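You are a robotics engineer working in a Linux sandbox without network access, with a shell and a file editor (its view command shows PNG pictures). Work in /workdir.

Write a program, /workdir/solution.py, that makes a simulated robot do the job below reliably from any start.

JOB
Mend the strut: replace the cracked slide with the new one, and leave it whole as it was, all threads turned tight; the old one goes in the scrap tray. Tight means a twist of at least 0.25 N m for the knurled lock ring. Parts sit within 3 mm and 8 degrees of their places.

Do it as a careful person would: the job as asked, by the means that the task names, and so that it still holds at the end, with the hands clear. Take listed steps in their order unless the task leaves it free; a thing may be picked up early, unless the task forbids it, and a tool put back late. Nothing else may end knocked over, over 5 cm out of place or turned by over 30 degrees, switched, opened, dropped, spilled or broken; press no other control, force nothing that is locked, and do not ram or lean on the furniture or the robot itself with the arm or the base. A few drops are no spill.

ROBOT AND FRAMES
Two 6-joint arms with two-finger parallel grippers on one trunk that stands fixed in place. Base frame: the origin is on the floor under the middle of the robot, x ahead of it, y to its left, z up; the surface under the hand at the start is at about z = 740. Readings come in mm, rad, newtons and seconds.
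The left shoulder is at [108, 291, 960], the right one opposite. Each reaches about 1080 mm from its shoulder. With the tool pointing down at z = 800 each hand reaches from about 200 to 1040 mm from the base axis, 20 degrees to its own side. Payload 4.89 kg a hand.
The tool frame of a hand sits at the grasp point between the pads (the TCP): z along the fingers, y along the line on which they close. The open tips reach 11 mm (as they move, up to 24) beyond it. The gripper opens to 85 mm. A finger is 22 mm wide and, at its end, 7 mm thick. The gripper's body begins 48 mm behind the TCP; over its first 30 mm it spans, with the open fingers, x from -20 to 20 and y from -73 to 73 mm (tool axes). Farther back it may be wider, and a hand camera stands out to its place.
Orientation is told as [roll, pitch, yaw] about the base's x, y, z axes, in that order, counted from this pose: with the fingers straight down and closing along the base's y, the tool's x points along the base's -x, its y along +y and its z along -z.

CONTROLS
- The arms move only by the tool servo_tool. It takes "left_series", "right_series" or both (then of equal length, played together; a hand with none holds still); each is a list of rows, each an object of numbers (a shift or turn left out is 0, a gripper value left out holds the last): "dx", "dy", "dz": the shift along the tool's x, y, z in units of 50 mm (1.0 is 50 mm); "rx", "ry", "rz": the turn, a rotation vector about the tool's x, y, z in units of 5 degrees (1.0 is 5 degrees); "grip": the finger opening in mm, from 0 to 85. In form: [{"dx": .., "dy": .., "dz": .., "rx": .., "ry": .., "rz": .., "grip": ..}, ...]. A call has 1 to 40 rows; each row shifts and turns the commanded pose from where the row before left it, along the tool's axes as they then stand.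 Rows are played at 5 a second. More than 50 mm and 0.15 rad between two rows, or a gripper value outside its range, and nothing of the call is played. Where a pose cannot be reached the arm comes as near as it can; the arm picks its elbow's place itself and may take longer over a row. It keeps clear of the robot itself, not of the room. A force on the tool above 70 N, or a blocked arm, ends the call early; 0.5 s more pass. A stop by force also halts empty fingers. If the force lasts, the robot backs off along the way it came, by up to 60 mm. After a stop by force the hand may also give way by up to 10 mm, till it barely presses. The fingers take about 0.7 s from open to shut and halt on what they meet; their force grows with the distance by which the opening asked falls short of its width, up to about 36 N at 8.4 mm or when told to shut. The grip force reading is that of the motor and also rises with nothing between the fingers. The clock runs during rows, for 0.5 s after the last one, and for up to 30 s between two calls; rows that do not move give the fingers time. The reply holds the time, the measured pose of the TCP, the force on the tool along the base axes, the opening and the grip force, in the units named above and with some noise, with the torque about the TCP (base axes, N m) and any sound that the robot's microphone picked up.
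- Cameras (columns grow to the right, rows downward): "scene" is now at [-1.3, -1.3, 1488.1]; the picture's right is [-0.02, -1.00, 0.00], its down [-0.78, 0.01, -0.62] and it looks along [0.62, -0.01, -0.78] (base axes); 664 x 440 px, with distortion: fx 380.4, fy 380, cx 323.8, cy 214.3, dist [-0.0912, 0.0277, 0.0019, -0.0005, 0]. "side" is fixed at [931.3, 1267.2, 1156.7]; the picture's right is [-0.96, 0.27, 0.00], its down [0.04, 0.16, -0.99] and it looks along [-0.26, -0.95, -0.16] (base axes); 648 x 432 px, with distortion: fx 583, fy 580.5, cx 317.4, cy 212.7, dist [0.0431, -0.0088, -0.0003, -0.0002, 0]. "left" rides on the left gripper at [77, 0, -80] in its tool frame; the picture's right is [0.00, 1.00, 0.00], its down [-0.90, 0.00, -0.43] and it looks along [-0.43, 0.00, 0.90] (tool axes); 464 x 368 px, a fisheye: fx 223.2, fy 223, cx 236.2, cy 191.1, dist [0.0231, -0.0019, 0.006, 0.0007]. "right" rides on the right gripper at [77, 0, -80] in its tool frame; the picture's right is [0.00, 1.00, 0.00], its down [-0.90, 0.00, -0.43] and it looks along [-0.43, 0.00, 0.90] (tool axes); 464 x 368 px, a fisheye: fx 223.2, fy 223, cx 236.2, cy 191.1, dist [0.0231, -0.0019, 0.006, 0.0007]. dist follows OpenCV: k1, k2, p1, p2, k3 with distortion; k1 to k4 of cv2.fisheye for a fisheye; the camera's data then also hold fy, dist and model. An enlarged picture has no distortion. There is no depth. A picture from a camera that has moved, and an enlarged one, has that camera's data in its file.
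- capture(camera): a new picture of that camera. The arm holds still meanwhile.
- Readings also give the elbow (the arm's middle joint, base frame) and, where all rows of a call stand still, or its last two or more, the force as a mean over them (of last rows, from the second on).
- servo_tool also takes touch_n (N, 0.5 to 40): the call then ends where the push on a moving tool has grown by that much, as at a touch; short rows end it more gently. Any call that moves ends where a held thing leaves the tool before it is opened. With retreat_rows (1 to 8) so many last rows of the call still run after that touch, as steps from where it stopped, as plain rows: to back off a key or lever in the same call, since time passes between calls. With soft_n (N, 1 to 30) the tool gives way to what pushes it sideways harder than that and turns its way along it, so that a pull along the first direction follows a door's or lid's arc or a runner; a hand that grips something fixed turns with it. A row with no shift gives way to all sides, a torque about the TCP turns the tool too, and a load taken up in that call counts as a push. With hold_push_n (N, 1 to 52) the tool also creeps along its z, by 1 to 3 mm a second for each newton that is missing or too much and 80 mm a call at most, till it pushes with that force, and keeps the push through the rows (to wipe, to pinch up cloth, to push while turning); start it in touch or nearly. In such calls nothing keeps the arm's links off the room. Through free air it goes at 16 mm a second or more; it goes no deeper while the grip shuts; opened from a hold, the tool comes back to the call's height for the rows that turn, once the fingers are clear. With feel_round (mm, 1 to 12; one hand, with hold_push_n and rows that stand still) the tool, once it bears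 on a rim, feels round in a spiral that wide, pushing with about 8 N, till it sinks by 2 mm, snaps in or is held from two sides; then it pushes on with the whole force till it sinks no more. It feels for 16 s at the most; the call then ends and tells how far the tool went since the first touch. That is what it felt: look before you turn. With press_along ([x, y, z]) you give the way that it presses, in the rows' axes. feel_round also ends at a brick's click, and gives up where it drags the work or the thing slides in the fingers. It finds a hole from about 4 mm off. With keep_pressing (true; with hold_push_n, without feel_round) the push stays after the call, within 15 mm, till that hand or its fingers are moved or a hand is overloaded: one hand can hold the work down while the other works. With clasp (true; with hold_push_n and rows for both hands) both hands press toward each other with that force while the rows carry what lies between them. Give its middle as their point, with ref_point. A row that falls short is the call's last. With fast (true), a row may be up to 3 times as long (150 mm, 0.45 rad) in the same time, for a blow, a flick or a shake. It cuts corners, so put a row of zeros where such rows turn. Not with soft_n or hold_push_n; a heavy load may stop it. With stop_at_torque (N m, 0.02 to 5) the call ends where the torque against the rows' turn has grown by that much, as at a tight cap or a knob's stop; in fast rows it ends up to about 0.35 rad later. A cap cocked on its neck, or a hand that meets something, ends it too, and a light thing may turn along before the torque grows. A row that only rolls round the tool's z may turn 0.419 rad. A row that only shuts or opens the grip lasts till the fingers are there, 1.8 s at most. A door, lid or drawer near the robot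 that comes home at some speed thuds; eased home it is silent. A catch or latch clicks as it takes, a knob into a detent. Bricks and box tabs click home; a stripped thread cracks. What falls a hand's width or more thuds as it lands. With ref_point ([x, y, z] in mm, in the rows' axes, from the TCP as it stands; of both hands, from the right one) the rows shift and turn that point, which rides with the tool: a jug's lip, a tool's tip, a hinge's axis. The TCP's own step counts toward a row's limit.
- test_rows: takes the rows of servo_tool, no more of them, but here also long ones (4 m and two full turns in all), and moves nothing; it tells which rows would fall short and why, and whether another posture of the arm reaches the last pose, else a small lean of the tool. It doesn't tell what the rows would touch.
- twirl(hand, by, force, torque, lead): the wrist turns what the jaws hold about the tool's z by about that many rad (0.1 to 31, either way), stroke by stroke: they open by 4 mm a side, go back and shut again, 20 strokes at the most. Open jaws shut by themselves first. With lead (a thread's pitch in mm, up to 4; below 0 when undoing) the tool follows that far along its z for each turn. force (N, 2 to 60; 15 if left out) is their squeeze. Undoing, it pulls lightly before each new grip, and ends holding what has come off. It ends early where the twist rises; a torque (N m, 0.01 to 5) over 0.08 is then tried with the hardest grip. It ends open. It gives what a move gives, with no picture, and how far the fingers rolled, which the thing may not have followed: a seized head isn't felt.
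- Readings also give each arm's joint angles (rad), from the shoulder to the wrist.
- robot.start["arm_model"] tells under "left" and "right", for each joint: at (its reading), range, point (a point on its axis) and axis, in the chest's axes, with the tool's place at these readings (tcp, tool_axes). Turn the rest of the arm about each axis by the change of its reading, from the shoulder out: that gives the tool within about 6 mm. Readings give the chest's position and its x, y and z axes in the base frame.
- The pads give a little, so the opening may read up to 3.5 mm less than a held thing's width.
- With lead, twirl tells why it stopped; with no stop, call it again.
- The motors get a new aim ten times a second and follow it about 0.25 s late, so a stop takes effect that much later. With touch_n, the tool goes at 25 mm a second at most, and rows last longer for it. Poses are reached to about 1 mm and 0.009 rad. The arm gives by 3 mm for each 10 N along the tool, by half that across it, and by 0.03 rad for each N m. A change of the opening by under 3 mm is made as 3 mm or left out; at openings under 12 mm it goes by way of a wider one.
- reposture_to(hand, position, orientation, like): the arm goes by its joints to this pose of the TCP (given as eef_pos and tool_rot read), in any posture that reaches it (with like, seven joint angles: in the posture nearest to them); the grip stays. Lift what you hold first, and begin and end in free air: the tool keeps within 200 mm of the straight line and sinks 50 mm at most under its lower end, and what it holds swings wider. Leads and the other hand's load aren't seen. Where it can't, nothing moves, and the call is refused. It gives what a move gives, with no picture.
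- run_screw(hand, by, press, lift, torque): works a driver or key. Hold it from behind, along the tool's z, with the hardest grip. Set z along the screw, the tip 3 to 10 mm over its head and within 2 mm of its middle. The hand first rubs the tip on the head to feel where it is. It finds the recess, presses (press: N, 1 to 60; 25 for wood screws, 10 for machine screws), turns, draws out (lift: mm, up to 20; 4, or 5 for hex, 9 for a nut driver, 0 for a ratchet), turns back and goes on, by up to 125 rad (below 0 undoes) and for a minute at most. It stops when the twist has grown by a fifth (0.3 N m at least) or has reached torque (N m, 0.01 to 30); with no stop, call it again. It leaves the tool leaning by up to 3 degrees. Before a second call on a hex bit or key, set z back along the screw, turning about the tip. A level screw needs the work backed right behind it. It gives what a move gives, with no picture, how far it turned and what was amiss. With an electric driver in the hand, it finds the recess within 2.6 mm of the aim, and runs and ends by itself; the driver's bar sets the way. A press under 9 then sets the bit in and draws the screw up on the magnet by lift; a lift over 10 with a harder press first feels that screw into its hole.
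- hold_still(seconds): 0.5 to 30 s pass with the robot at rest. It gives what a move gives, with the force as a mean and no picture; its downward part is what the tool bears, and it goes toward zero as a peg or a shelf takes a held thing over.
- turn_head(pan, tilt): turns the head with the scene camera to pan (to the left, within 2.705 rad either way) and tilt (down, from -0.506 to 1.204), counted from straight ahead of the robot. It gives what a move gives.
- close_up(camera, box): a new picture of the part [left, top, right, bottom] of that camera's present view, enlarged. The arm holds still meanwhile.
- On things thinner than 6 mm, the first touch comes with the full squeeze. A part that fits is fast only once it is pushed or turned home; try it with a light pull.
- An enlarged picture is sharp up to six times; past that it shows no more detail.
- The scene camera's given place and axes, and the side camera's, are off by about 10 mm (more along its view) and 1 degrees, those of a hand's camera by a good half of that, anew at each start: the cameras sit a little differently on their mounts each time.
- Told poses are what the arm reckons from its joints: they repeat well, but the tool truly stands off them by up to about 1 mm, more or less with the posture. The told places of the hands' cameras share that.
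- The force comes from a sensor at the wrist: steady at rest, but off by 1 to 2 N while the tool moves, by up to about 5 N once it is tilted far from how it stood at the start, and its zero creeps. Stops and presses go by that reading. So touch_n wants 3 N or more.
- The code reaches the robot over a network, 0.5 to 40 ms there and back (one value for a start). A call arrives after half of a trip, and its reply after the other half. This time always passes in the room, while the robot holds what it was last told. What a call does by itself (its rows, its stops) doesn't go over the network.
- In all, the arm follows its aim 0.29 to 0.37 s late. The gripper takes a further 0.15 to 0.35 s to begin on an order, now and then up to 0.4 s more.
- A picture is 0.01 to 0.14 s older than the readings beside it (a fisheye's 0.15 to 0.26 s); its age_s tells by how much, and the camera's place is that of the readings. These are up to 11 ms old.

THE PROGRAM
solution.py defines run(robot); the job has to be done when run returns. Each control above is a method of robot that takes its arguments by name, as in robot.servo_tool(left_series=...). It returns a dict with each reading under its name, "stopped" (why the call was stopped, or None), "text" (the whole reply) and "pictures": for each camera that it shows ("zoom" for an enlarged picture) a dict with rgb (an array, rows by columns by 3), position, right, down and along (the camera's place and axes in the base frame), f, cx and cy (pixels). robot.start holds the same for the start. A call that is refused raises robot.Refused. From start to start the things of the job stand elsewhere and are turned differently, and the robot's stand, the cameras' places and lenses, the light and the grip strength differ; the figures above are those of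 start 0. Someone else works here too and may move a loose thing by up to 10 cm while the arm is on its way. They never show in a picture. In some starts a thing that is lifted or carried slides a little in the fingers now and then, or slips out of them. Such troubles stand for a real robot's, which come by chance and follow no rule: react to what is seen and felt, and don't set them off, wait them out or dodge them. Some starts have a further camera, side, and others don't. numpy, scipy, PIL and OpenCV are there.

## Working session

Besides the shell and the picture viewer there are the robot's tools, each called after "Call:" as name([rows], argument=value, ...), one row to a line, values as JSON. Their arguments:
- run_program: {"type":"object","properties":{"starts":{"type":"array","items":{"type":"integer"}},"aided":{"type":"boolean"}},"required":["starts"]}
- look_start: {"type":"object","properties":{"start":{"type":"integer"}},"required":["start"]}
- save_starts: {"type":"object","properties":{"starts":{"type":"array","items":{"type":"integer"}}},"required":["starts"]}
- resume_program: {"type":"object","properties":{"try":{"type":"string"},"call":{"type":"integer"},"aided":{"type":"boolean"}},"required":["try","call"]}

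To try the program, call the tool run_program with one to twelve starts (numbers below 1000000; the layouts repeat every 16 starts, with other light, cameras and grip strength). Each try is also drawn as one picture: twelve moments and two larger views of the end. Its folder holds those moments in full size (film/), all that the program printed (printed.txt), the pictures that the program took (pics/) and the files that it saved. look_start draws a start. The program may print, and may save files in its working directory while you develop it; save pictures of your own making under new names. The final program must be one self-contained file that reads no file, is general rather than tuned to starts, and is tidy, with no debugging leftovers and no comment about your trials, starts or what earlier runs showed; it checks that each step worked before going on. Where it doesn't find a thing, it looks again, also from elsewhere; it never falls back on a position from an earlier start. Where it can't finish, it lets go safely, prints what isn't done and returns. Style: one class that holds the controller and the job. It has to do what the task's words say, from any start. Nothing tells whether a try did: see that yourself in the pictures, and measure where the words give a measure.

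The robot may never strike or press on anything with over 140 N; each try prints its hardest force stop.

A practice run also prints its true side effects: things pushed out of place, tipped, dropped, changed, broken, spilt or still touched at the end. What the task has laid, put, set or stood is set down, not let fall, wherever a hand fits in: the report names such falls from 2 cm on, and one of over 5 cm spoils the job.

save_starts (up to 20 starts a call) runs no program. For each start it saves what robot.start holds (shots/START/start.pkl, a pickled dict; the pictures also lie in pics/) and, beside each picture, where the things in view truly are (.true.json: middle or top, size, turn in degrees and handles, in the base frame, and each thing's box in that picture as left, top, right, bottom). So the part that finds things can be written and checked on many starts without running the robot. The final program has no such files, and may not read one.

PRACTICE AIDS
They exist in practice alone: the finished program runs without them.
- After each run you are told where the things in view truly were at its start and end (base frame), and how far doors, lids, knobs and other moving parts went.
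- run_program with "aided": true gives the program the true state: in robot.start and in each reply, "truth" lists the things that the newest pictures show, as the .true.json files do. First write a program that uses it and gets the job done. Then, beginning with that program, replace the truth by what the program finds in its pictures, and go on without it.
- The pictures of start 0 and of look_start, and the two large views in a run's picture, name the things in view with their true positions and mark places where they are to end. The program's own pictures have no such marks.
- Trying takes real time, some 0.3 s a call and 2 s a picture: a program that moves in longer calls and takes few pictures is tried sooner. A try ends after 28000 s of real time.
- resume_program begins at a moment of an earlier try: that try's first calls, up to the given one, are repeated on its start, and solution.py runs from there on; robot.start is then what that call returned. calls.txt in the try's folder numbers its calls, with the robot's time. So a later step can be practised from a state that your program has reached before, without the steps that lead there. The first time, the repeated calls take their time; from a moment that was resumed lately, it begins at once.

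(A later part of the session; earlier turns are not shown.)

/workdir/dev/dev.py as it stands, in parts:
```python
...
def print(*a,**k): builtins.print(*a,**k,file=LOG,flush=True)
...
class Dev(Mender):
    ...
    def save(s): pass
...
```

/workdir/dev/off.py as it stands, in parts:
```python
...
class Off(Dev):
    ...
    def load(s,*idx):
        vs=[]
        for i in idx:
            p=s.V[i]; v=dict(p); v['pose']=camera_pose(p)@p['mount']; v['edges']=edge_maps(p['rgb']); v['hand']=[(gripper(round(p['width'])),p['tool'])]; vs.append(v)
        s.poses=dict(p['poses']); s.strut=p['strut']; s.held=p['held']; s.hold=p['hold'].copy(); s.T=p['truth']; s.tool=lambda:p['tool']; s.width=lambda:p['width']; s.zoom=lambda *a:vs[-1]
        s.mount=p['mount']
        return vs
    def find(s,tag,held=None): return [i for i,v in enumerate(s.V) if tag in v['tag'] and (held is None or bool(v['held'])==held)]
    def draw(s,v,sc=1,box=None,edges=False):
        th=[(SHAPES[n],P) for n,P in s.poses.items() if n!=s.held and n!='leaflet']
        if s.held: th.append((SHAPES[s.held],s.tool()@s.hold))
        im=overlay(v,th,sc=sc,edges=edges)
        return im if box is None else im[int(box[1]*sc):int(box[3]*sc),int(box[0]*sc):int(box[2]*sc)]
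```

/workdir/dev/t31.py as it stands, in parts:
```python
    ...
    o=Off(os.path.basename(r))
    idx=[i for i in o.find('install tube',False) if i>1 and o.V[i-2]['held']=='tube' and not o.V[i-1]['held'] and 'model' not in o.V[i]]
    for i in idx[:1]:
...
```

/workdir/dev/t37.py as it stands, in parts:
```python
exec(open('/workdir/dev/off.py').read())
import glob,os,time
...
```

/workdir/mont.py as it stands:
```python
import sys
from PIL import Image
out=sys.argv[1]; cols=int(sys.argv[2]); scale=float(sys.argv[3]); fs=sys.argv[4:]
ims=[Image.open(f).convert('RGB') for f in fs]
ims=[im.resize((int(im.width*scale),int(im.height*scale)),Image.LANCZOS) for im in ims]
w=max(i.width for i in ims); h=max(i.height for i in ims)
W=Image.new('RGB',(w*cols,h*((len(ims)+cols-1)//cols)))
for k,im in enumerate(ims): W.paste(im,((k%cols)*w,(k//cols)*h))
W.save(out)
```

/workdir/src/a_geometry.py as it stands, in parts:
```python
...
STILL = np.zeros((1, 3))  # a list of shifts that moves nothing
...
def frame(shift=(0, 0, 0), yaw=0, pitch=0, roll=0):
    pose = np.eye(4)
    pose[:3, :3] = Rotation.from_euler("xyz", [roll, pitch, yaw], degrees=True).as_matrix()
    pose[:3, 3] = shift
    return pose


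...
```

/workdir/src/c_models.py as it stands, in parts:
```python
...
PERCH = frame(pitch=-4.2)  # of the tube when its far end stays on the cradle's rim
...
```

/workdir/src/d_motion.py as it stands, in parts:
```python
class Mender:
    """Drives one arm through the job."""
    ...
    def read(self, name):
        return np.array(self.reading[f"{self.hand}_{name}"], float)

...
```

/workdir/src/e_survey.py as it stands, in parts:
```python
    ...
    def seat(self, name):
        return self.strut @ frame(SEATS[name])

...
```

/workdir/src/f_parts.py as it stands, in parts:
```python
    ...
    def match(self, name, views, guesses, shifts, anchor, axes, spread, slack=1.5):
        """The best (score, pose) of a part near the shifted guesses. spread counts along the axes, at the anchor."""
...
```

Call:
run_program(starts=[76,77,78,79,80,81,82,83,84,85])

```text
start 76: the program ran to its end; ended at 803 s after 423 calls; force stops 0; side effects: none; picture: runs/055_start76/film.png
truly, at the start (base frame, mm): new slide middle [813.0, 390.0, 755.0], turned 49.0 degrees; brace tube middle [777.0, 218.0, 808.0], turned -135.0 degrees; brace pin middle [703.0, 159.0, 808.0], turned -135.0 degrees; spacer sleeve middle [689.0, 131.0, 833.0], turned -135.0 degrees; strap collar middle [682.0, 124.0, 851.0], turned -135.0 degrees; knurled lock ring middle [689.0, 131.0, 866.0], turned -135.0 degrees; eye cap middle [689.0, 131.0, 907.0], turned -135.0 degrees; cracked slide middle [699.0, 140.0, 807.0], turned -135.0 degrees; scrap tray top [490.0, 33.0, 744.0], turned -151.0 degrees; scrap tray middle [490.0, 33.0, 755.0], turned -151.0 degrees
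truly, at the end (base frame, mm): new slide middle [700.0, 140.0, 807.0], turned -137.0 degrees; brace tube middle [778.0, 218.0, 808.0], turned -135.0 degrees; brace pin middle [703.0, 159.0, 808.0], turned -135.0 degrees; spacer sleeve middle [689.0, 131.0, 833.0], turned -135.0 degrees; strap collar middle [682.0, 124.0, 851.0], turned -135.0 degrees; knurled lock ring middle [689.0, 131.0, 866.0], turned -3.0 degrees; eye cap middle [689.0, 131.0, 907.0], turned -135.0 degrees; cracked slide middle [488.0, 34.0, 759.0], turned -135.0 degrees; scrap tray top [490.0, 33.0, 744.0], turned -151.0 degrees; scrap tray middle [490.0, 33.0, 755.0], turned -151.0 degrees; set screw box middle [679.0, -269.0, 762.0], turned -138.0 degrees; strut leaflet middle [885.0, 34.0, 873.0], turned -131.0 degrees
The strut is mended, and the old slide is in the scrap tray.

start 77: the program ran to its end; ended at 917 s after 493 calls; force stops 0; side effects: none; picture: runs/055_start77/film.png
truly, at the start (base frame, mm): new slide middle [1057.0, -206.0, 755.0], turned 110.0 degrees; brace tube middle [854.0, -245.0, 808.0], turned -180.0 degrees; brace pin middle [760.0, -234.0, 808.0], turned -180.0 degrees; spacer sleeve middle [730.0, -245.0, 833.0], turned -180.0 degrees; strap collar middle [720.0, -245.0, 851.0], turned -180.0 degrees; knurled lock ring middle [730.0, -245.0, 866.0], turned -180.0 degrees; eye cap middle [730.0, -245.0, 907.0], turned -180.0 degrees; cracked slide middle [744.0, -245.0, 807.0], turned -180.0 degrees; scrap tray top [456.0, -253.0, 744.0], turned 178.0 degrees; scrap tray middle [456.0, -253.0, 755.0], turned 178.0 degrees; set screw box middle [440.0, -520.0, 762.0], turned 177.0 degrees
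truly, at the end (base frame, mm): new slide middle [743.0, -245.0, 807.0], turned 179.0 degrees; brace tube middle [854.0, -245.0, 808.0], turned -180.0 degrees; brace pin middle [759.0, -235.0, 808.0], turned -180.0 degrees; spacer sleeve middle [731.0, -245.0, 833.0], turned 177.0 degrees; strap collar middle [720.0, -245.0, 851.0], turned 179.0 degrees; knurled lock ring middle [730.0, -245.0, 866.0], turned -150.0 degrees; eye cap middle [730.0, -245.0, 907.0], turned 180.0 degrees; cracked slide middle [455.0, -254.0, 759.0], turned -180.0 degrees; scrap tray top [456.0, -253.0, 744.0], turned 178.0 degrees; scrap tray middle [456.0, -253.0, 755.0], turned 178.0 degrees; set screw box middle [440.0, -520.0, 762.0], turned 177.0 degrees; strut leaflet middle [810.0, -451.0, 873.0], turned -168.0 degrees
tube: the tube does not sit right
The strut is mended, and the old slide is in the scrap tray.

start 78: the program ran to its end; ended at 874 s after 449 calls; force stops 0; side effects: none; picture: runs/055_start78/film.png
truly, at the start (base frame, mm): new slide middle [993.0, 499.0, 755.0], turned 26.0 degrees; brace tube middle [777.0, 289.0, 808.0], turned -135.0 degrees; brace pin middle [703.0, 230.0, 808.0], turned -135.0 degrees; spacer sleeve middle [689.0, 202.0, 833.0], turned -135.0 degrees; strap collar middle [682.0, 194.0, 851.0], turned -135.0 degrees; knurled lock ring middle [689.0, 202.0, 866.0], turned -135.0 degrees; eye cap middle [689.0, 202.0, 907.0], turned -135.0 degrees; cracked slide middle [699.0, 211.0, 807.0], turned -135.0 degrees; scrap tray top [492.0, 32.0, 744.0], turned -148.0 degrees; scrap tray middle [492.0, 32.0, 755.0], turned -148.0 degrees
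truly, at the end (base frame, mm): new slide middle [698.0, 211.0, 807.0], turned -135.0 degrees; brace tube middle [776.0, 289.0, 808.0], turned -135.0 degrees; brace pin middle [702.0, 230.0, 808.0], turned -134.0 degrees; spacer sleeve middle [689.0, 202.0, 833.0], turned -134.0 degrees; strap collar middle [682.0, 195.0, 851.0], turned -135.0 degrees; knurled lock ring middle [689.0, 202.0, 866.0], turned -37.0 degrees; eye cap middle [689.0, 202.0, 907.0], turned -135.0 degrees; cracked slide middle [489.0, 33.0, 759.0], turned -135.0 degrees; scrap tray top [492.0, 32.0, 744.0], turned -148.0 degrees; scrap tray middle [492.0, 32.0, 755.0], turned -148.0 degrees; set screw box middle [679.0, -198.0, 762.0], turned -138.0 degrees; strut leaflet middle [909.0, 185.0, 873.0], turned -136.0 degrees
collar: the collar has left the fingers
The strut is mended, and the old slide is in the scrap tray.

start 79: the program ran to its end; ended at 890 s after 484 calls; force stops 0; side effects: none; picture: runs/055_start79/film.png
truly, at the start (base frame, mm): new slide middle [1014.0, 488.0, 755.0], turned -83.0 degrees; brace tube middle [777.0, 218.0, 808.0], turned -135.0 degrees; brace pin middle [703.0, 159.0, 808.0], turned -135.0 degrees; spacer sleeve middle [689.0, 131.0, 833.0], turned -135.0 degrees; strap collar middle [682.0, 124.0, 851.0], turned -135.0 degrees; knurled lock ring middle [689.0, 131.0, 866.0], turned -135.0 degrees; eye cap middle [689.0, 131.0, 907.0], turned -135.0 degrees; cracked slide middle [699.0, 140.0, 807.0], turned -135.0 degrees; scrap tray top [479.0, 95.0, 744.0], turned -137.0 degrees; set screw box middle [679.0, -269.0, 762.0], turned -138.0 degrees; scrap tray middle [479.0, 95.0, 755.0], turned -137.0 degrees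; strut leaflet middle [866.0, -11.0, 873.0], turned -130.0 degrees
truly, at the end (base frame, mm): new slide middle [699.0, 140.0, 807.0], turned -135.0 degrees; brace tube middle [776.0, 218.0, 808.0], turned -135.0 degrees; brace pin middle [702.0, 159.0, 808.0], turned -134.0 degrees; spacer sleeve middle [689.0, 131.0, 833.0], turned -135.0 degrees; strap collar middle [682.0, 124.0, 851.0], turned -135.0 degrees; knurled lock ring middle [689.0, 131.0, 866.0], turned -2.0 degrees; eye cap middle [689.0, 131.0, 907.0], turned -135.0 degrees; cracked slide middle [479.0, 96.0, 759.0], turned -135.0 degrees; scrap tray top [479.0, 95.0, 744.0], turned -137.0 degrees; scrap tray middle [479.0, 95.0, 755.0], turned -137.0 degrees; strut leaflet middle [866.0, -11.0, 873.0], turned -130.0 degrees; set screw box middle [679.0, -269.0, 762.0], turned -138.0 degrees
tube: the tube does not sit right
The strut is mended, and the old slide is in the scrap tray.

start 80: the program ran to its end; ended at 817 s after 436 calls; force stops 0; side effects: none; picture: runs/055_start80/film.png
truly, at the start (base frame, mm): new slide middle [885.0, 205.0, 755.0], turned 53.0 degrees; brace tube middle [777.0, 218.0, 808.0], turned -135.0 degrees; brace pin middle [703.0, 159.0, 808.0], turned -135.0 degrees; spacer sleeve middle [689.0, 131.0, 833.0], turned -135.0 degrees; strap collar middle [682.0, 124.0, 851.0], turned -135.0 degrees; knurled lock ring middle [689.0, 131.0, 866.0], turned -135.0 degrees; eye cap middle [689.0, 131.0, 907.0], turned -135.0 degrees; cracked slide middle [699.0, 140.0, 807.0], turned -135.0 degrees; scrap tray top [458.0, -53.0, 744.0], turned -129.0 degrees; scrap tray middle [458.0, -53.0, 755.0], turned -129.0 degrees; set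 screw box middle [679.0, -269.0, 762.0], turned -138.0 degrees
truly, at the end (base frame, mm): new slide middle [699.0, 140.0, 807.0], turned -135.0 degrees; brace tube middle [778.0, 218.0, 808.0], turned -135.0 degrees; brace pin middle [703.0, 159.0, 808.0], turned -135.0 degrees; spacer sleeve middle [690.0, 130.0, 833.0], turned -135.0 degrees; strap collar middle [683.0, 123.0, 851.0], turned -135.0 degrees; knurled lock ring middle [689.0, 131.0, 866.0], turned 3.0 degrees; eye cap middle [689.0, 131.0, 907.0], turned -135.0 degrees; cracked slide middle [459.0, -53.0, 759.0], turned -135.0 degrees; scrap tray top [458.0, -53.0, 744.0], turned -129.0 degrees; scrap tray middle [458.0, -53.0, 755.0], turned -129.0 degrees; set screw box middle [679.0, -269.0, 762.0], turned -138.0 degrees; strut leaflet middle [857.0, -22.0, 873.0], turned -133.0 degrees
ring: the ring has left the fingers
The strut is mended, and the old slide is in the scrap tray.

start 81: the program ran to its end; ended at 805 s after 416 calls; force stops 0; side effects: none; picture: runs/055_start81/film.png
truly, at the start (base frame, mm): new slide middle [1014.0, -188.0, 755.0], turned -25.0 degrees; brace tube middle [804.0, -195.0, 808.0], turned -180.0 degrees; brace pin middle [710.0, -184.0, 808.0], turned -180.0 degrees; spacer sleeve middle [680.0, -195.0, 833.0], turned -180.0 degrees; strap collar middle [670.0, -195.0, 851.0], turned -180.0 degrees; knurled lock ring middle [680.0, -195.0, 866.0], turned -180.0 degrees; eye cap middle [680.0, -195.0, 907.0], turned -180.0 degrees; cracked slide middle [694.0, -195.0, 807.0], turned -180.0 degrees; scrap tray top [386.0, -190.0, 744.0], turned -164.0 degrees; strut leaflet middle [713.0, -395.0, 873.0], turned 171.0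 degrees
truly, at the end (base frame, mm): new slide middle [694.0, -196.0, 807.0], turned 178.0 degrees; brace tube middle [804.0, -195.0, 808.0], turned -179.0 degrees; brace pin middle [710.0, -184.0, 808.0], turned -179.0 degrees; spacer sleeve middle [680.0, -195.0, 833.0], turned 177.0 degrees; strap collar middle [670.0, -195.0, 851.0], turned 179.0 degrees; knurled lock ring middle [680.0, -195.0, 866.0], turned -120.0 degrees; eye cap middle [680.0, -195.0, 907.0], turned 180.0 degrees; cracked slide middle [386.0, -189.0, 759.0], turned 179.0 degrees; scrap tray top [386.0, -190.0, 744.0], turned -164.0 degrees; scrap tray middle [386.0, -190.0, 755.0], turned -164.0 degrees; set screw box middle [390.0, -470.0, 762.0], turned 177.0 degrees; strut leaflet middle [713.0, -395.0, 873.0], turned 171.0 degrees
The strut is mended, and the old slide is in the scrap tray.

start 82: the program ran to its end; ended at 872 s after 434 calls; force stops 0; side effects: none; picture: runs/055_start82/film.png
truly, at the start (base frame, mm): new slide middle [875.0, -104.0, 755.0], turned -95.0 degrees; brace tube middle [854.0, -245.0, 808.0], turned -180.0 degrees; brace pin middle [760.0, -234.0, 808.0], turned -180.0 degrees; spacer sleeve middle [730.0, -245.0, 833.0], turned -180.0 degrees; strap collar middle [720.0, -245.0, 851.0], turned -180.0 degrees; knurled lock ring middle [730.0, -245.0, 866.0], turned -180.0 degrees; eye cap middle [730.0, -245.0, 907.0], turned -180.0 degrees; cracked slide middle [744.0, -245.0, 807.0], turned -180.0 degrees; scrap tray top [428.0, -293.0, 744.0], turned -144.0 degrees; set screw box middle [440.0, -520.0, 762.0], turned 177.0 degrees; strut leaflet middle [758.0, -428.0, 873.0], turned -179.0 degrees; scrap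 tray middle [428.0, -293.0, 755.0], turned -144.0 degrees
truly, at the end (base frame, mm): new slide middle [743.0, -246.0, 807.0], turned 178.0 degrees; brace tube middle [853.0, -246.0, 808.0], turned -180.0 degrees; brace pin middle [759.0, -236.0, 808.0], turned -179.0 degrees; spacer sleeve middle [730.0, -244.0, 833.0], turned -180.0 degrees; strap collar middle [720.0, -244.0, 851.0], turned 180.0 degrees; knurled lock ring middle [730.0, -245.0, 866.0], turned -109.0 degrees; eye cap middle [730.0, -245.0, 907.0], turned -179.0 degrees; cracked slide middle [429.0, -292.0, 759.0], turned 180.0 degrees; scrap tray top [428.0, -293.0, 744.0], turned -144.0 degrees; scrap tray middle [428.0, -293.0, 755.0], turned -144.0 degrees; set screw box middle [440.0, -520.0, 762.0], turned 177.0 degrees; strut leaflet middle [758.0, -428.0, 873.0], turned -179.0 degrees
The strut is mended, and the old slide is in the scrap tray.

start 83: the program ran to its end; ended at 842 s after 442 calls; force stops 0; side effects: none; picture: runs/055_start83/film.png
truly, at the start (base frame, mm): new slide middle [1048.0, -461.0, 755.0], turned 9.0 degrees; brace tube middle [754.0, -395.0, 808.0], turned -180.0 degrees; brace pin middle [660.0, -384.0, 808.0], turned -180.0 degrees; spacer sleeve middle [630.0, -395.0, 833.0], turned -180.0 degrees; strap collar middle [620.0, -395.0, 851.0], turned -180.0 degrees; knurled lock ring middle [630.0, -395.0, 866.0], turned -180.0 degrees; eye cap middle [630.0, -395.0, 907.0], turned -180.0 degrees; cracked slide middle [644.0, -395.0, 807.0], turned -180.0 degrees; scrap tray top [416.0, -394.0, 744.0], turned 163.0 degrees; scrap tray middle [416.0, -394.0, 755.0], turned 163.0 degrees; set screw box middle [340.0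, -670.0, 762.0], turned 177.0 degrees
truly, at the end (base frame, mm): new slide middle [643.0, -396.0, 807.0], turned 179.0 degrees; brace tube middle [753.0, -395.0, 808.0], turned -180.0 degrees; brace pin middle [659.0, -385.0, 808.0], turned -180.0 degrees; spacer sleeve middle [631.0, -394.0, 833.0], turned -180.0 degrees; strap collar middle [620.0, -394.0, 851.0], turned 180.0 degrees; knurled lock ring middle [630.0, -395.0, 866.0], turned -94.0 degrees; eye cap middle [630.0, -395.0, 907.0], turned -180.0 degrees; cracked slide middle [415.0, -392.0, 759.0], turned -180.0 degrees; scrap tray top [416.0, -394.0, 744.0], turned 163.0 degrees; scrap tray middle [416.0, -394.0, 755.0], turned 163.0 degrees; set screw box middle [340.0, -670.0, 762.0], turned 177.0 degrees; strut leaflet middle [722.0, -627.0, 873.0], turned -176.0 degrees
The strut is mended, and the old slide is in the scrap tray.

start 84: the program ran to its end; ended at 851 s after 439 calls; force stops 0; side effects: none; picture: runs/055_start84/film.png
truly, at the start (base frame, mm): new slide middle [1088.0, -260.0, 755.0], turned 111.0 degrees; brace tube middle [754.0, -345.0, 808.0], turned -180.0 degrees; brace pin middle [660.0, -334.0, 808.0], turned -180.0 degrees; spacer sleeve middle [630.0, -345.0, 833.0], turned -180.0 degrees; strap collar middle [620.0, -345.0, 851.0], turned -180.0 degrees; knurled lock ring middle [630.0, -345.0, 866.0], turned -180.0 degrees; eye cap middle [630.0, -345.0, 907.0], turned -180.0 degrees; cracked slide middle [644.0, -345.0, 807.0], turned -180.0 degrees; scrap tray top [385.0, -308.0, 744.0], turned 150.0 degrees; strut leaflet middle [632.0, -560.0, 873.0], turned -177.0 degrees; scrap tray middle [385.0, -308.0, 755.0],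 turned 150.0 degrees; set screw box middle [340.0, -620.0, 762.0], turned 177.0 degrees
truly, at the end (base frame, mm): new slide middle [643.0, -346.0, 807.0], turned 178.0 degrees; brace tube middle [754.0, -346.0, 808.0], turned -180.0 degrees; brace pin middle [659.0, -335.0, 808.0], turned -179.0 degrees; spacer sleeve middle [630.0, -344.0, 833.0], turned -180.0 degrees; strap collar middle [620.0, -344.0, 851.0], turned -180.0 degrees; knurled lock ring middle [630.0, -345.0, 866.0], turned -152.0 degrees; eye cap middle [630.0, -345.0, 907.0], turned -179.0 degrees; cracked slide middle [384.0, -305.0, 759.0], turned -180.0 degrees; scrap tray top [385.0, -308.0, 744.0], turned 150.0 degrees; scrap tray middle [385.0, -308.0, 755.0], turned 150.0 degrees; set screw box middle [340.0, -620.0, 762.0], turned 177.0 degrees; strut leaflet middle [632.0, -560.0, 873.0], turned -177.0 degrees
The strut is mended, and the old slide is in the scrap tray.

start 85: the program ran to its end; ended at 839 s after 433 calls; force stops 0; side effects: none; picture: runs/055_start85/film.png
truly, at the start (base frame, mm): new slide middle [1047.0, 408.0, 755.0], turned -136.0 degrees; brace tube middle [848.0, 218.0, 808.0], turned -135.0 degrees; brace pin middle [774.0, 159.0, 808.0], turned -135.0 degrees; spacer sleeve middle [760.0, 131.0, 833.0], turned -135.0 degrees; strap collar middle [753.0, 124.0, 851.0], turned -135.0 degrees; knurled lock ring middle [760.0, 131.0, 866.0], turned -135.0 degrees; eye cap middle [760.0, 131.0, 907.0], turned -135.0 degrees; cracked slide middle [770.0, 140.0, 807.0], turned -135.0 degrees; scrap tray top [622.0, -11.0, 744.0], turned -112.0 degrees; scrap tray middle [622.0, -11.0, 755.0], turned -112.0 degrees;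 set screw box middle [750.0, -269.0, 762.0], turned -138.0 degrees
truly, at the end (base frame, mm): new slide middle [770.0, 139.0, 807.0], turned -137.0 degrees; brace tube middle [848.0, 218.0, 808.0], turned -135.0 degrees; brace pin middle [774.0, 158.0, 808.0], turned -134.0 degrees; spacer sleeve middle [760.0, 131.0, 833.0], turned -132.0 degrees; strap collar middle [752.0, 124.0, 851.0], turned -138.0 degrees; knurled lock ring middle [760.0, 131.0, 866.0], turned 1.0 degrees; eye cap middle [760.0, 131.0, 907.0], turned -134.0 degrees; cracked slide middle [621.0, -11.0, 759.0], turned -135.0 degrees; scrap tray top [622.0, -11.0, 744.0], turned -112.0 degrees; scrap tray middle [622.0, -11.0, 755.0], turned -112.0 degrees; set screw box middle [750.0, -269.0, 762.0], turned -138.0 degrees; strut leaflet middle [1002.0, 69.0, 873.0], turned -131.0 degrees
The strut is mended, and the old slide is in the scrap tray.
```

```bash
cd /workdir && cp solution.py dev/baseline_055.py && rm -rf /tmp/src_055 && cp -r src /tmp/src_055; ls runs/055_start77 runs/055_start77/pics | head -30; ls runs/055_start77/pics | wc -l; grep -nE "close_up|capture" runs/055_start77/calls.txt | awk '{printf "%s(%s) ", $1,$2}' | cut -c1-2500
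```

```text
runs/055_start77:
calls.txt
film
film.png
pics
printed.txt
solution.py

runs/055_start77/pics:
000_left.json
000_left.png
000_right.json
000_right.png
000_scene.json
000_scene.png
000_side.json
000_side.png
002_right.json
002_right.png
005_right.json
005_right.png
007_right.json
007_right.png
010_right.json
010_right.png
013_right.json
013_right.png
015_right.json
015_right.png
018_zoom.json
198
2:2(4.1) 4:4(8.0) 6:6(12.2) 8:8(16.3) 10:10(21.3) 12:12(25.7) 14:14(30.9) 16:16(33.7) 18:18(37.8) 20:20(42.0) 22:22(47.2) 24:24(51.3) 27:27(62.3) 29:29(64.0) 38:38(79.3) 47:47(93.7) 49:49(95.4) 83:83(174.4) 92:92(188.6) 94:94(190.3) 102:102(208.8) 111:111(223.1) 113:113(224.8) 121:121(240.5) 130:130(256.0) 132:132(257.7) 139:139(268.0) 148:148(284.4) 150:150(286.1) 157:157(297.1) 166:166(313.4) 169:169(319.6) 171:171(322.1) 179:179(341.6) 187:187(356.6) 189:189(361.4) 191:191(365.5) 194:194(377.6) 196:196(379.3) 203:203(390.6) 212:212(405.7) 214:214(407.4) 222:222(422.2) 230:230(438.4) 232:232(440.1) 235:235(444.4) 237:237(446.1) 244:244(456.1) 252:252(472.3) 260:260(489.2) 273:273(512.8) 275:275(516.9) 277:277(521.0) 283:283(528.8) 285:285(530.5) 292:292(541.1) 300:300(557.0) 313:313(581.7) 315:315(585.9) 317:317(590.0) 320:320(596.8) 322:322(598.5) 329:329(608.2) 334:334(618.1) 336:336(619.8) 339:339(626.7) 341:341(628.4) 349:349(640.6) 361:361(659.7) 363:363(661.4) 366:366(666.0) 368:368(667.7) 376:376(682.9) 384:384(696.7) 386:386(698.4) 389:389(702.9) 391:391(704.6) 399:399(719.2) 409:409(734.6) 411:411(736.3) 446:446(839.9) 448:448(841.6) 451:451(846.0) 453:453(847.7) 461:461(860.5) 469:469(873.4) 471:471(875.1) 479:479(889.7) 481:481(891.5) 483:483(893.7) 485:485(897.8) 487:487(902.6) 489:489(907.5) 491:491(913.0) 493:493(917.2) 
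```

View /workdir/runs/055_start78/film.png

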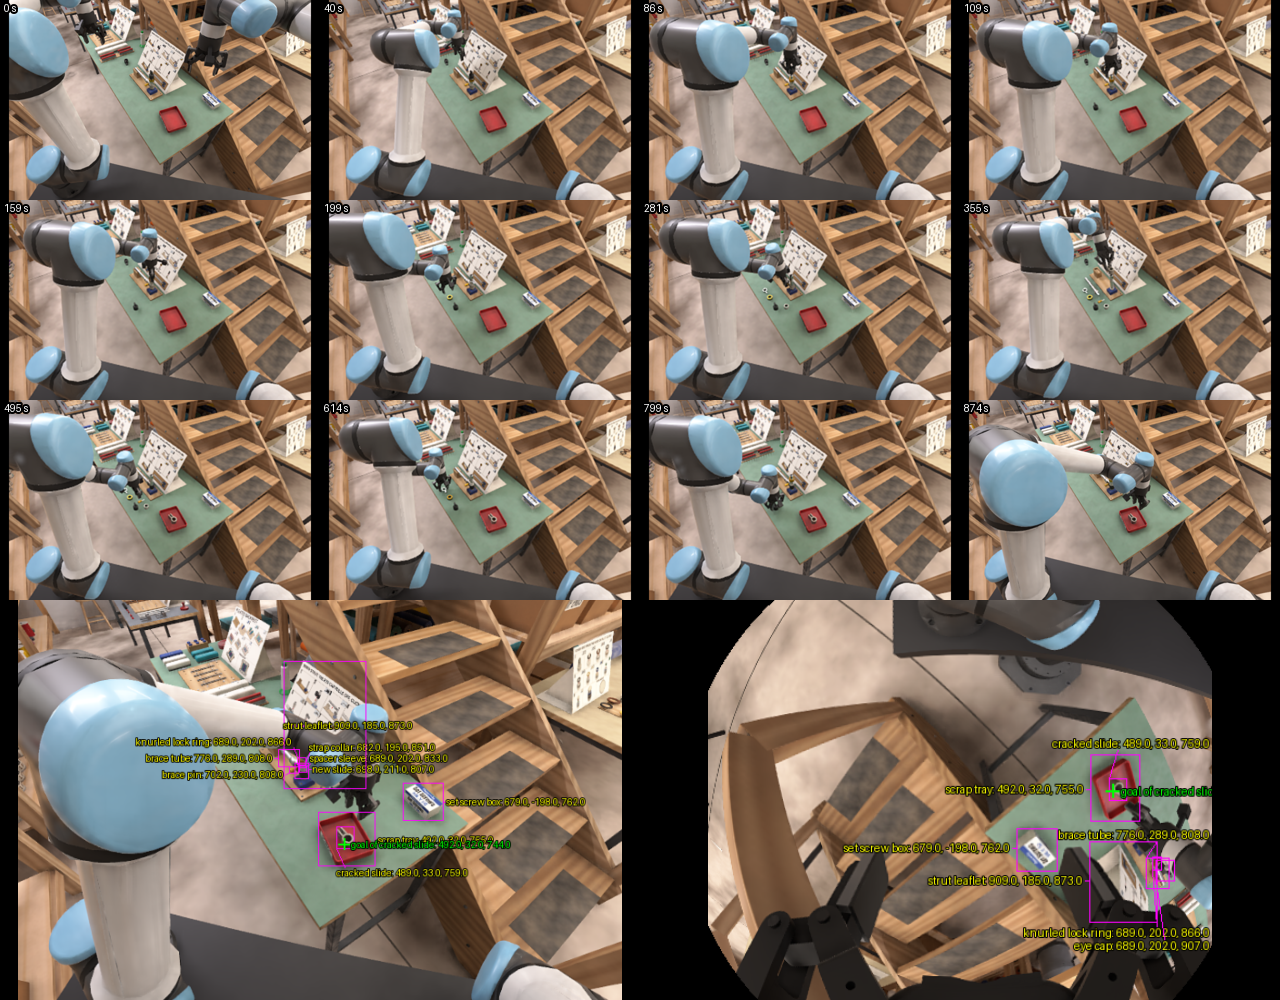

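```bash
cd /workdir && ls runs/055_start77/pics/*.png | xargs -n1 basename | tr '\n' ' ' | cut -c1-1800; echo; grep -nE "close_up|capture" runs/055_start79/calls.txt | awk '{printf "%s(%s) ", $1,$2}' | cut -c1-2500; echo;  ls runs/055_start79/pics/*.png | xargs -n1 basename | tr '\n' ' ' | cut -c1-1800
```

```text
000_left.png 000_right.png 000_scene.png 000_side.png 002_right.png 005_right.png 007_right.png 010_right.png 013_right.png 015_right.png 018_zoom.png 020_zoom.png 023_zoom.png 025_zoom.png 028_zoom.png 030_zoom.png 034_zoom.png 037_zoom.png 048_zoom.png 059_zoom.png 062_zoom.png 105_zoom.png 115_zoom.png 118_zoom.png 127_zoom.png 137_zoom.png 140_zoom.png 149_zoom.png 159_zoom.png 161_zoom.png 169_zoom.png 179_zoom.png 181_zoom.png 188_zoom.png 198_right.png 202_zoom.png 204_zoom.png 213_zoom.png 222_right.png 224_zoom.png 226_zoom.png 230_zoom.png 232_zoom.png 239_zoom.png 249_zoom.png 251_zoom.png 260_zoom.png 268_zoom.png 270_zoom.png 274_zoom.png 276_zoom.png 283_zoom.png 292_zoom.png 300_zoom.png 314_zoom.png 316_zoom.png 319_zoom.png 325_zoom.png 327_zoom.png 334_zoom.png 343_zoom.png 357_zoom.png 359_zoom.png 361_zoom.png 364_zoom.png 366_zoom.png 373_zoom.png 379_zoom.png 381_zoom.png 384_zoom.png 386_zoom.png 394_zoom.png 407_zoom.png 409_zoom.png 412_zoom.png 414_zoom.png 423_zoom.png 431_zoom.png 433_zoom.png 436_zoom.png 438_zoom.png 447_zoom.png 457_zoom.png 459_zoom.png 497_zoom.png 499_zoom.png 502_zoom.png 504_zoom.png 512_zoom.png 520_zoom.png 522_zoom.png 531_zoom.png 533_zoom.png 535_zoom.png 537_zoom.png 539_zoom.png 541_zoom.png 543_zoom.png 545_zoom.png 

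2:2(4.0) 4:4(9.8) 6:6(13.9) 8:8(18.0) 10:10(22.1) 12:12(29.6) 14:14(34.0) 16:16(39.7) 18:18(42.4) 20:20(46.6) 22:22(50.7) 24:24(56.1) 26:26(60.3) 29:29(71.1) 31:31(72.8) 40:40(88.5) 49:49(102.9) 51:51(104.6) 85:85(182.5) 94:94(197.2) 96:96(198.9) 104:104(217.2) 113:113(231.6) 115:115(233.3) 123:123(248.8) 132:132(264.2) 134:134(265.9) 141:141(276.5) 150:150(292.4) 152:152(294.1) 159:159(305.4) 166:166(314.7) 175:175(331.1) 178:178(337.3) 180:180(339.9) 188:188(357.9) 196:196(372.9) 198:198(377.7) 200:200(381.9) 203:203(391.8) 205:205(393.5) 212:212(406.0) 221:221(421.8) 223:223(423.5) 231:231(436.6) 241:241(455.2) 243:243(457.0) 246:246(461.3) 248:248(463.0) 251:251(466.3) 253:253(468.1) 260:260(478.7) 273:273(503.6) 275:275(507.8) 277:277(511.7) 283:283(520.3) 285:285(522.0) 292:292(532.6) 305:305(557.8) 307:307(562.0) 309:309(566.1) 312:312(573.6) 314:314(575.4) 321:321(584.9) 326:326(594.9) 328:328(596.6) 331:331(603.5) 333:333(605.2) 341:341(618.4) 353:353(638.1) 355:355(639.9) 358:358(644.8) 360:360(646.5) 368:368(662.3) 376:376(676.2) 378:378(677.9) 381:381(682.4) 383:383(684.1) 391:391(698.4) 399:399(711.7) 401:401(713.4) 436:436(808.8) 438:438(810.5) 441:441(816.5) 443:443(818.2) 451:451(831.7) 459:459(844.0) 461:461(845.7) 470:470(862.2) 472:472(863.9) 474:474(866.2) 476:476(870.4) 478:478(875.6) 480:480(880.6) 482:482(885.7) 484:484(889.8) 

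000_left.png 000_right.png 000_scene.png 000_side.png 002_left.png 005_left.png 007_left.png 010_left.png 012_left.png 015_left.png 017_left.png 020_zoom.png 022_zoom.png 025_zoom.png 027_zoom.png 030_zoom.png 032_zoom.png 036_zoom.png 039_zoom.png 050_zoom.png 061_zoom.png 064_zoom.png 106_zoom.png 117_zoom.png 119_zoom.png 129_zoom.png 139_zoom.png 141_zoom.png 150_zoom.png 160_zoom.png 162_zoom.png 170_zoom.png 180_zoom.png 182_zoom.png 190_zoom.png 197_zoom.png 207_left.png 211_zoom.png 213_zoom.png 222_zoom.png 230_left.png 233_zoom.png 235_zoom.png 238_zoom.png 240_zoom.png 248_zoom.png 258_zoom.png 260_zoom.png 268_zoom.png 279_zoom.png 281_zoom.png 284_zoom.png 286_zoom.png 289_zoom.png 291_zoom.png 299_zoom.png 313_zoom.png 315_zoom.png 317_zoom.png 323_zoom.png 325_zoom.png 333_zoom.png 347_zoom.png 349_zoom.png 351_zoom.png 354_zoom.png 356_zoom.png 364_zoom.png 369_zoom.png 371_zoom.png 374_zoom.png 376_zoom.png 385_zoom.png 397_zoom.png 399_zoom.png 402_zoom.png 405_zoom.png 413_zoom.png 421_zoom.png 423_zoom.png 427_zoom.png 429_zoom.png 437_zoom.png 445_zoom.png 447_zoom.png 485_zoom.png 487_zoom.png 490_zoom.png 492_zoom.png 500_zoom.png 508_zoom.png 510_zoom.png 520_zoom.png 522_zoom.png 524_zoom.png 526_zoom.png 528_zoom.png 530_zoom.png 532_zoom.png 534_zoom.png 
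```

```bash
cd /workdir && P=runs/055_start77/pics; Q=runs/055_start79/pics; python3 mont.py view/m.png 3 0.62 $P/314_zoom.png $P/316_zoom.png $P/319_zoom.png $P/357_zoom.png $P/359_zoom.png $P/361_zoom.png $Q/313_zoom.png $Q/315_zoom.png $Q/317_zoom.png $Q/347_zoom.png $Q/349_zoom.png $Q/351_zoom.png; python3 -c "
from PIL import Image; print(Image.open('view/m.png').size)"
```

```text
(861, 1148)
```

View /workdir/view/m.png

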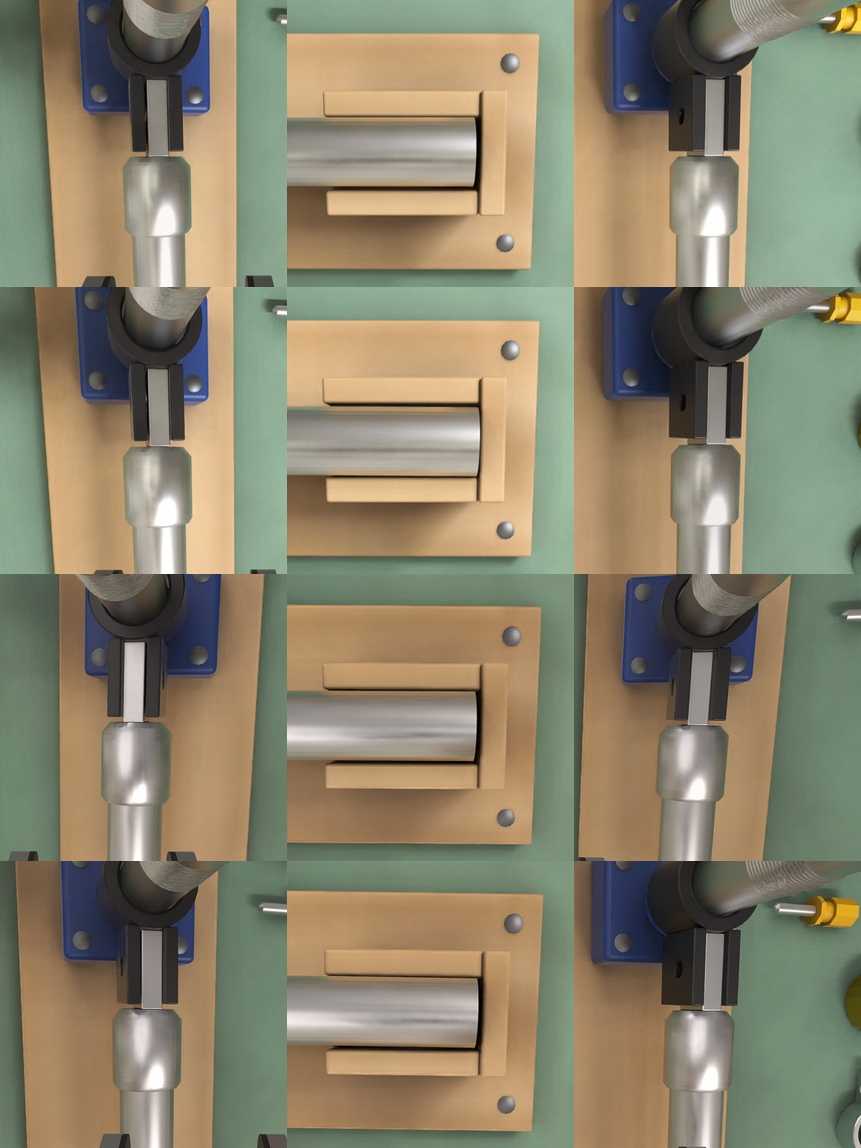

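```bash
cd /workdir && cat dev/off.py; grep -hE "seated tube|sight tube" runs/054_start6[6-9]/log.txt | cut -c1-150
```

```text
import sys,glob,pickle,json
exec(''.join(open(f).read() for f in sorted(glob.glob('/workdir/src/*.py')))+open('/workdir/dev/dev.py').read())
src=open('/workdir/dev/vt.py').read(); exec(src[src.index('def overlay'):src.index("exec(open('/workdir/src/c_models")])
class Off(Dev):
    def __init__(s,run):
        f=open(f'/workdir/runs/{run}/views.pkl','rb'); s.V=[]; s.views=[]; s.blocked=[]
        while f.peek(1):
            x=pickle.load(f); s.V+=x if isinstance(x,list) else [x]
    def load(s,*idx):
        vs=[]
        for i in idx:
            p=s.V[i]; v=dict(p); v['pose']=camera_pose(p)@p['mount']; v['edges']=edge_maps(p['rgb']); v['hand']=[(gripper(round(p['width'])),p['tool'])]; vs.append(v)
        s.poses=dict(p['poses']); s.strut=p['strut']; s.held=p['held']; s.hold=p['hold'].copy(); s.T=p['truth']; s.tool=lambda:p['tool']; s.width=lambda:p['width']; s.zoom=lambda *a:vs[-1]
        s.mount=p['mount']
        return vs
    def find(s,tag,held=None): return [i for i,v in enumerate(s.V) if tag in v['tag'] and (held is None or bool(v['held'])==held)]
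    def draw(s,v,sc=1,box=None,edges=False):
        th=[(SHAPES[n],P) for n,P in s.poses.items() if n!=s.held and n!='leaflet']
        if s.held: th.append((SHAPES[s.held],s.tool()@s.hold))
        im=overlay(v,th,sc=sc,edges=edges)
        return im if box is None else im[int(box[1]*sc):int(box[3]*sc),int(box[0]*sc):int(box[2]*sc)]
    seated tube 0.63 [30.3  0.5 68.4] [-0.2 -0.1 -0.1] err [ 0.8 -0.1  0.3] -0 tilt 0
    sight tube [30.3  0.5 68.4] [-0.2 -0.1 -0.1] err [ 0.8 -0.1  0.3] -0 tilt 0
    sight tube [-133.6  185.8   14.1] [-90.4  -0.4 -15.2] err [ 0.2 -0.1  1.3] -0 tilt 15
    seated tube 0.54 [29.1 -1.3 67.6] [ 0.3 -4.1 -0.6] err [1.3 0.1 6.1] 0 tilt 0
    sight tube [28.6 -1.2 68.2] [ 0.1 -0.9 -0.2] err [ 1.  -0.2  1.3] 0 tilt 0
    seated tube 0.65 [29.9  0.3 67.8] [-0.1 -0.  -0.4] err [ 0.5  1.7 -0.6] -0 tilt 0
    sight tube [29.9  0.3 67.8] [-0.1 -0.  -0.4] err [ 0.5  1.7 -0.6] -0 tilt 0
    sight tube [30.8 93.1 15.4] [ -0.3   1.3 -15.7] err [ 0.4  1.2 -0.2] -0 tilt 17
    seated tube 0.68 [29.4  1.3 68.5] [-0.3 -0.3 -0. ] err [-0.   1.5  0.4] -0 tilt 0
    sight tube [29.4  1.3 68.5] [-0.3 -0.3 -0. ] err [-0.   1.5  0.4] -0 tilt 0
    seated tube 0.57 [30.1  0.2 68.5] [-0.2 -0.1 -0. ] err [-0.2  0.9  0.4] -0 tilt 0
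    sight tube [30.1  0.2 68.5] [-0.2 -0.1 -0. ] err [-0.2  0.9  0.4] -0 tilt 0
    sight tube [30.7 92.  14.8] [ 0.   0.1 -8.5] err [0.4 1.  1.3] 0 tilt 10
    seated tube 0.68 [28.8  0.7 68.4] [-0.1 -0.2  0.8] err [0.5 0.5 0.4] -0 tilt 0
    sight tube [28.8  0.7 68.4] [-0.1 -0.2  0.8] err [0.5 0.5 0.4] -0 tilt 0
    seated tube 0.56 [30.1  1.4 67.9] [-0.5 -0.  -0.9] err [ 0.5  1.7 -0.5] 0 tilt 0
    sight tube [30.1  1.4 67.9] [-0.5 -0.  -0.9] err [ 0.5  1.7 -0.5] 0 tilt 0
    sight tube [30.5 91.2 14.9] [ 0.2  1.2 -9.3] err [ 0.5  1.3 -0.5] 0 tilt 10
    seated tube 0.71 [28.7  0.3 67.9] [-0.  -0.4 -0.1] err [0.6 1.3 0.2] -0 tilt 0
    sight tube [28.7  0.3 67.9] [-0.  -0.4 -0.1] err [0.6 1.3 0.2] -0 tilt 0
```

```bash
cd /workdir && cat > dev/t40.py <<'EOF'
exec(open('/workdir/dev/off.py').read())
import builtins
ims=[]
for run in sys.argv[1:]:
    o=Off(run)
    idx=[i for i in o.find('install tube',False)][-3:]
    vs=o.load(*idx); S=o.seat('tube'); out=[]
    for V in (vs,vs[1:2]):
        for g in (S,S@PERCH,frame(o.strut[:3,0]*2.5)@S@PERCH):
            sc,p=Mender.match(o,'tube',V,[g],STILL,(0,0,0),None,[0.6,0.6,0.4,0.02,0.005,0.01],1)
            out.append(f'{sc:.2f} u{(inv(S)@p)[0,3]:.1f}')
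        out.append('|')
    builtins.print(run,*out)
    for g in (S,S@PERCH):
        o.poses['tube']=g; ims.append(o.draw(vs[1],1,edges=True))
from PIL import Image
W=np.vstack([np.hstack(ims[i:i+2]) for i in (0,2)])
Image.fromarray(W).save('/workdir/view/m.png')
EOF
python3 dev/t40.py $(cd runs; ls -d 054_*)
```

```text
054_start66 0.50 u0.5 0.54 u-0.9 0.49 u0.4 | 0.81 u0.3 0.92 u0.2 0.89 u0.4 |
054_start67 0.68 u-0.6 0.61 u-0.3 0.59 u-0.1 | 0.95 u-0.4 0.90 u0.4 0.87 u0.5 |
054_start68 0.68 u-1.2 0.55 u-0.9 0.43 u0.6 | 0.94 u0.5 0.77 u0.5 0.76 u0.6 |
054_start69 0.71 u-1.3 0.55 u-1.4 0.31 u1.7 | 0.83 u-0.1 0.79 u-1.9 0.58 u3.9 |
054_start70 0.71 u-0.5 0.60 u0.2 0.60 u0.2 | 0.97 u-0.5 0.85 u0.2 0.82 u0.4 |
054_start71 0.62 u-0.2 0.43 u-0.5 0.44 u0.2 | 0.95 u0.4 0.72 u-1.3 0.57 u4.0 |
054_start72 0.70 u-0.7 0.64 u-0.1 0.63 u-0.0 | 0.96 u0.2 0.90 u-0.0 0.84 u0.1 |
054_start73 0.69 u0.0 0.52 u-0.0 0.54 u0.6 | 0.95 u0.0 0.87 u-0.2 0.80 u0.6 |
054_start74 0.66 u-1.0 0.64 u-0.6 0.50 u0.8 | 0.95 u-0.6 0.83 u-0.5 0.86 u0.8 |
054_start75 0.66 u-0.8 0.59 u0.1 0.59 u0.3 | 0.93 u0.4 0.92 u0.3 0.88 u0.5 |
```

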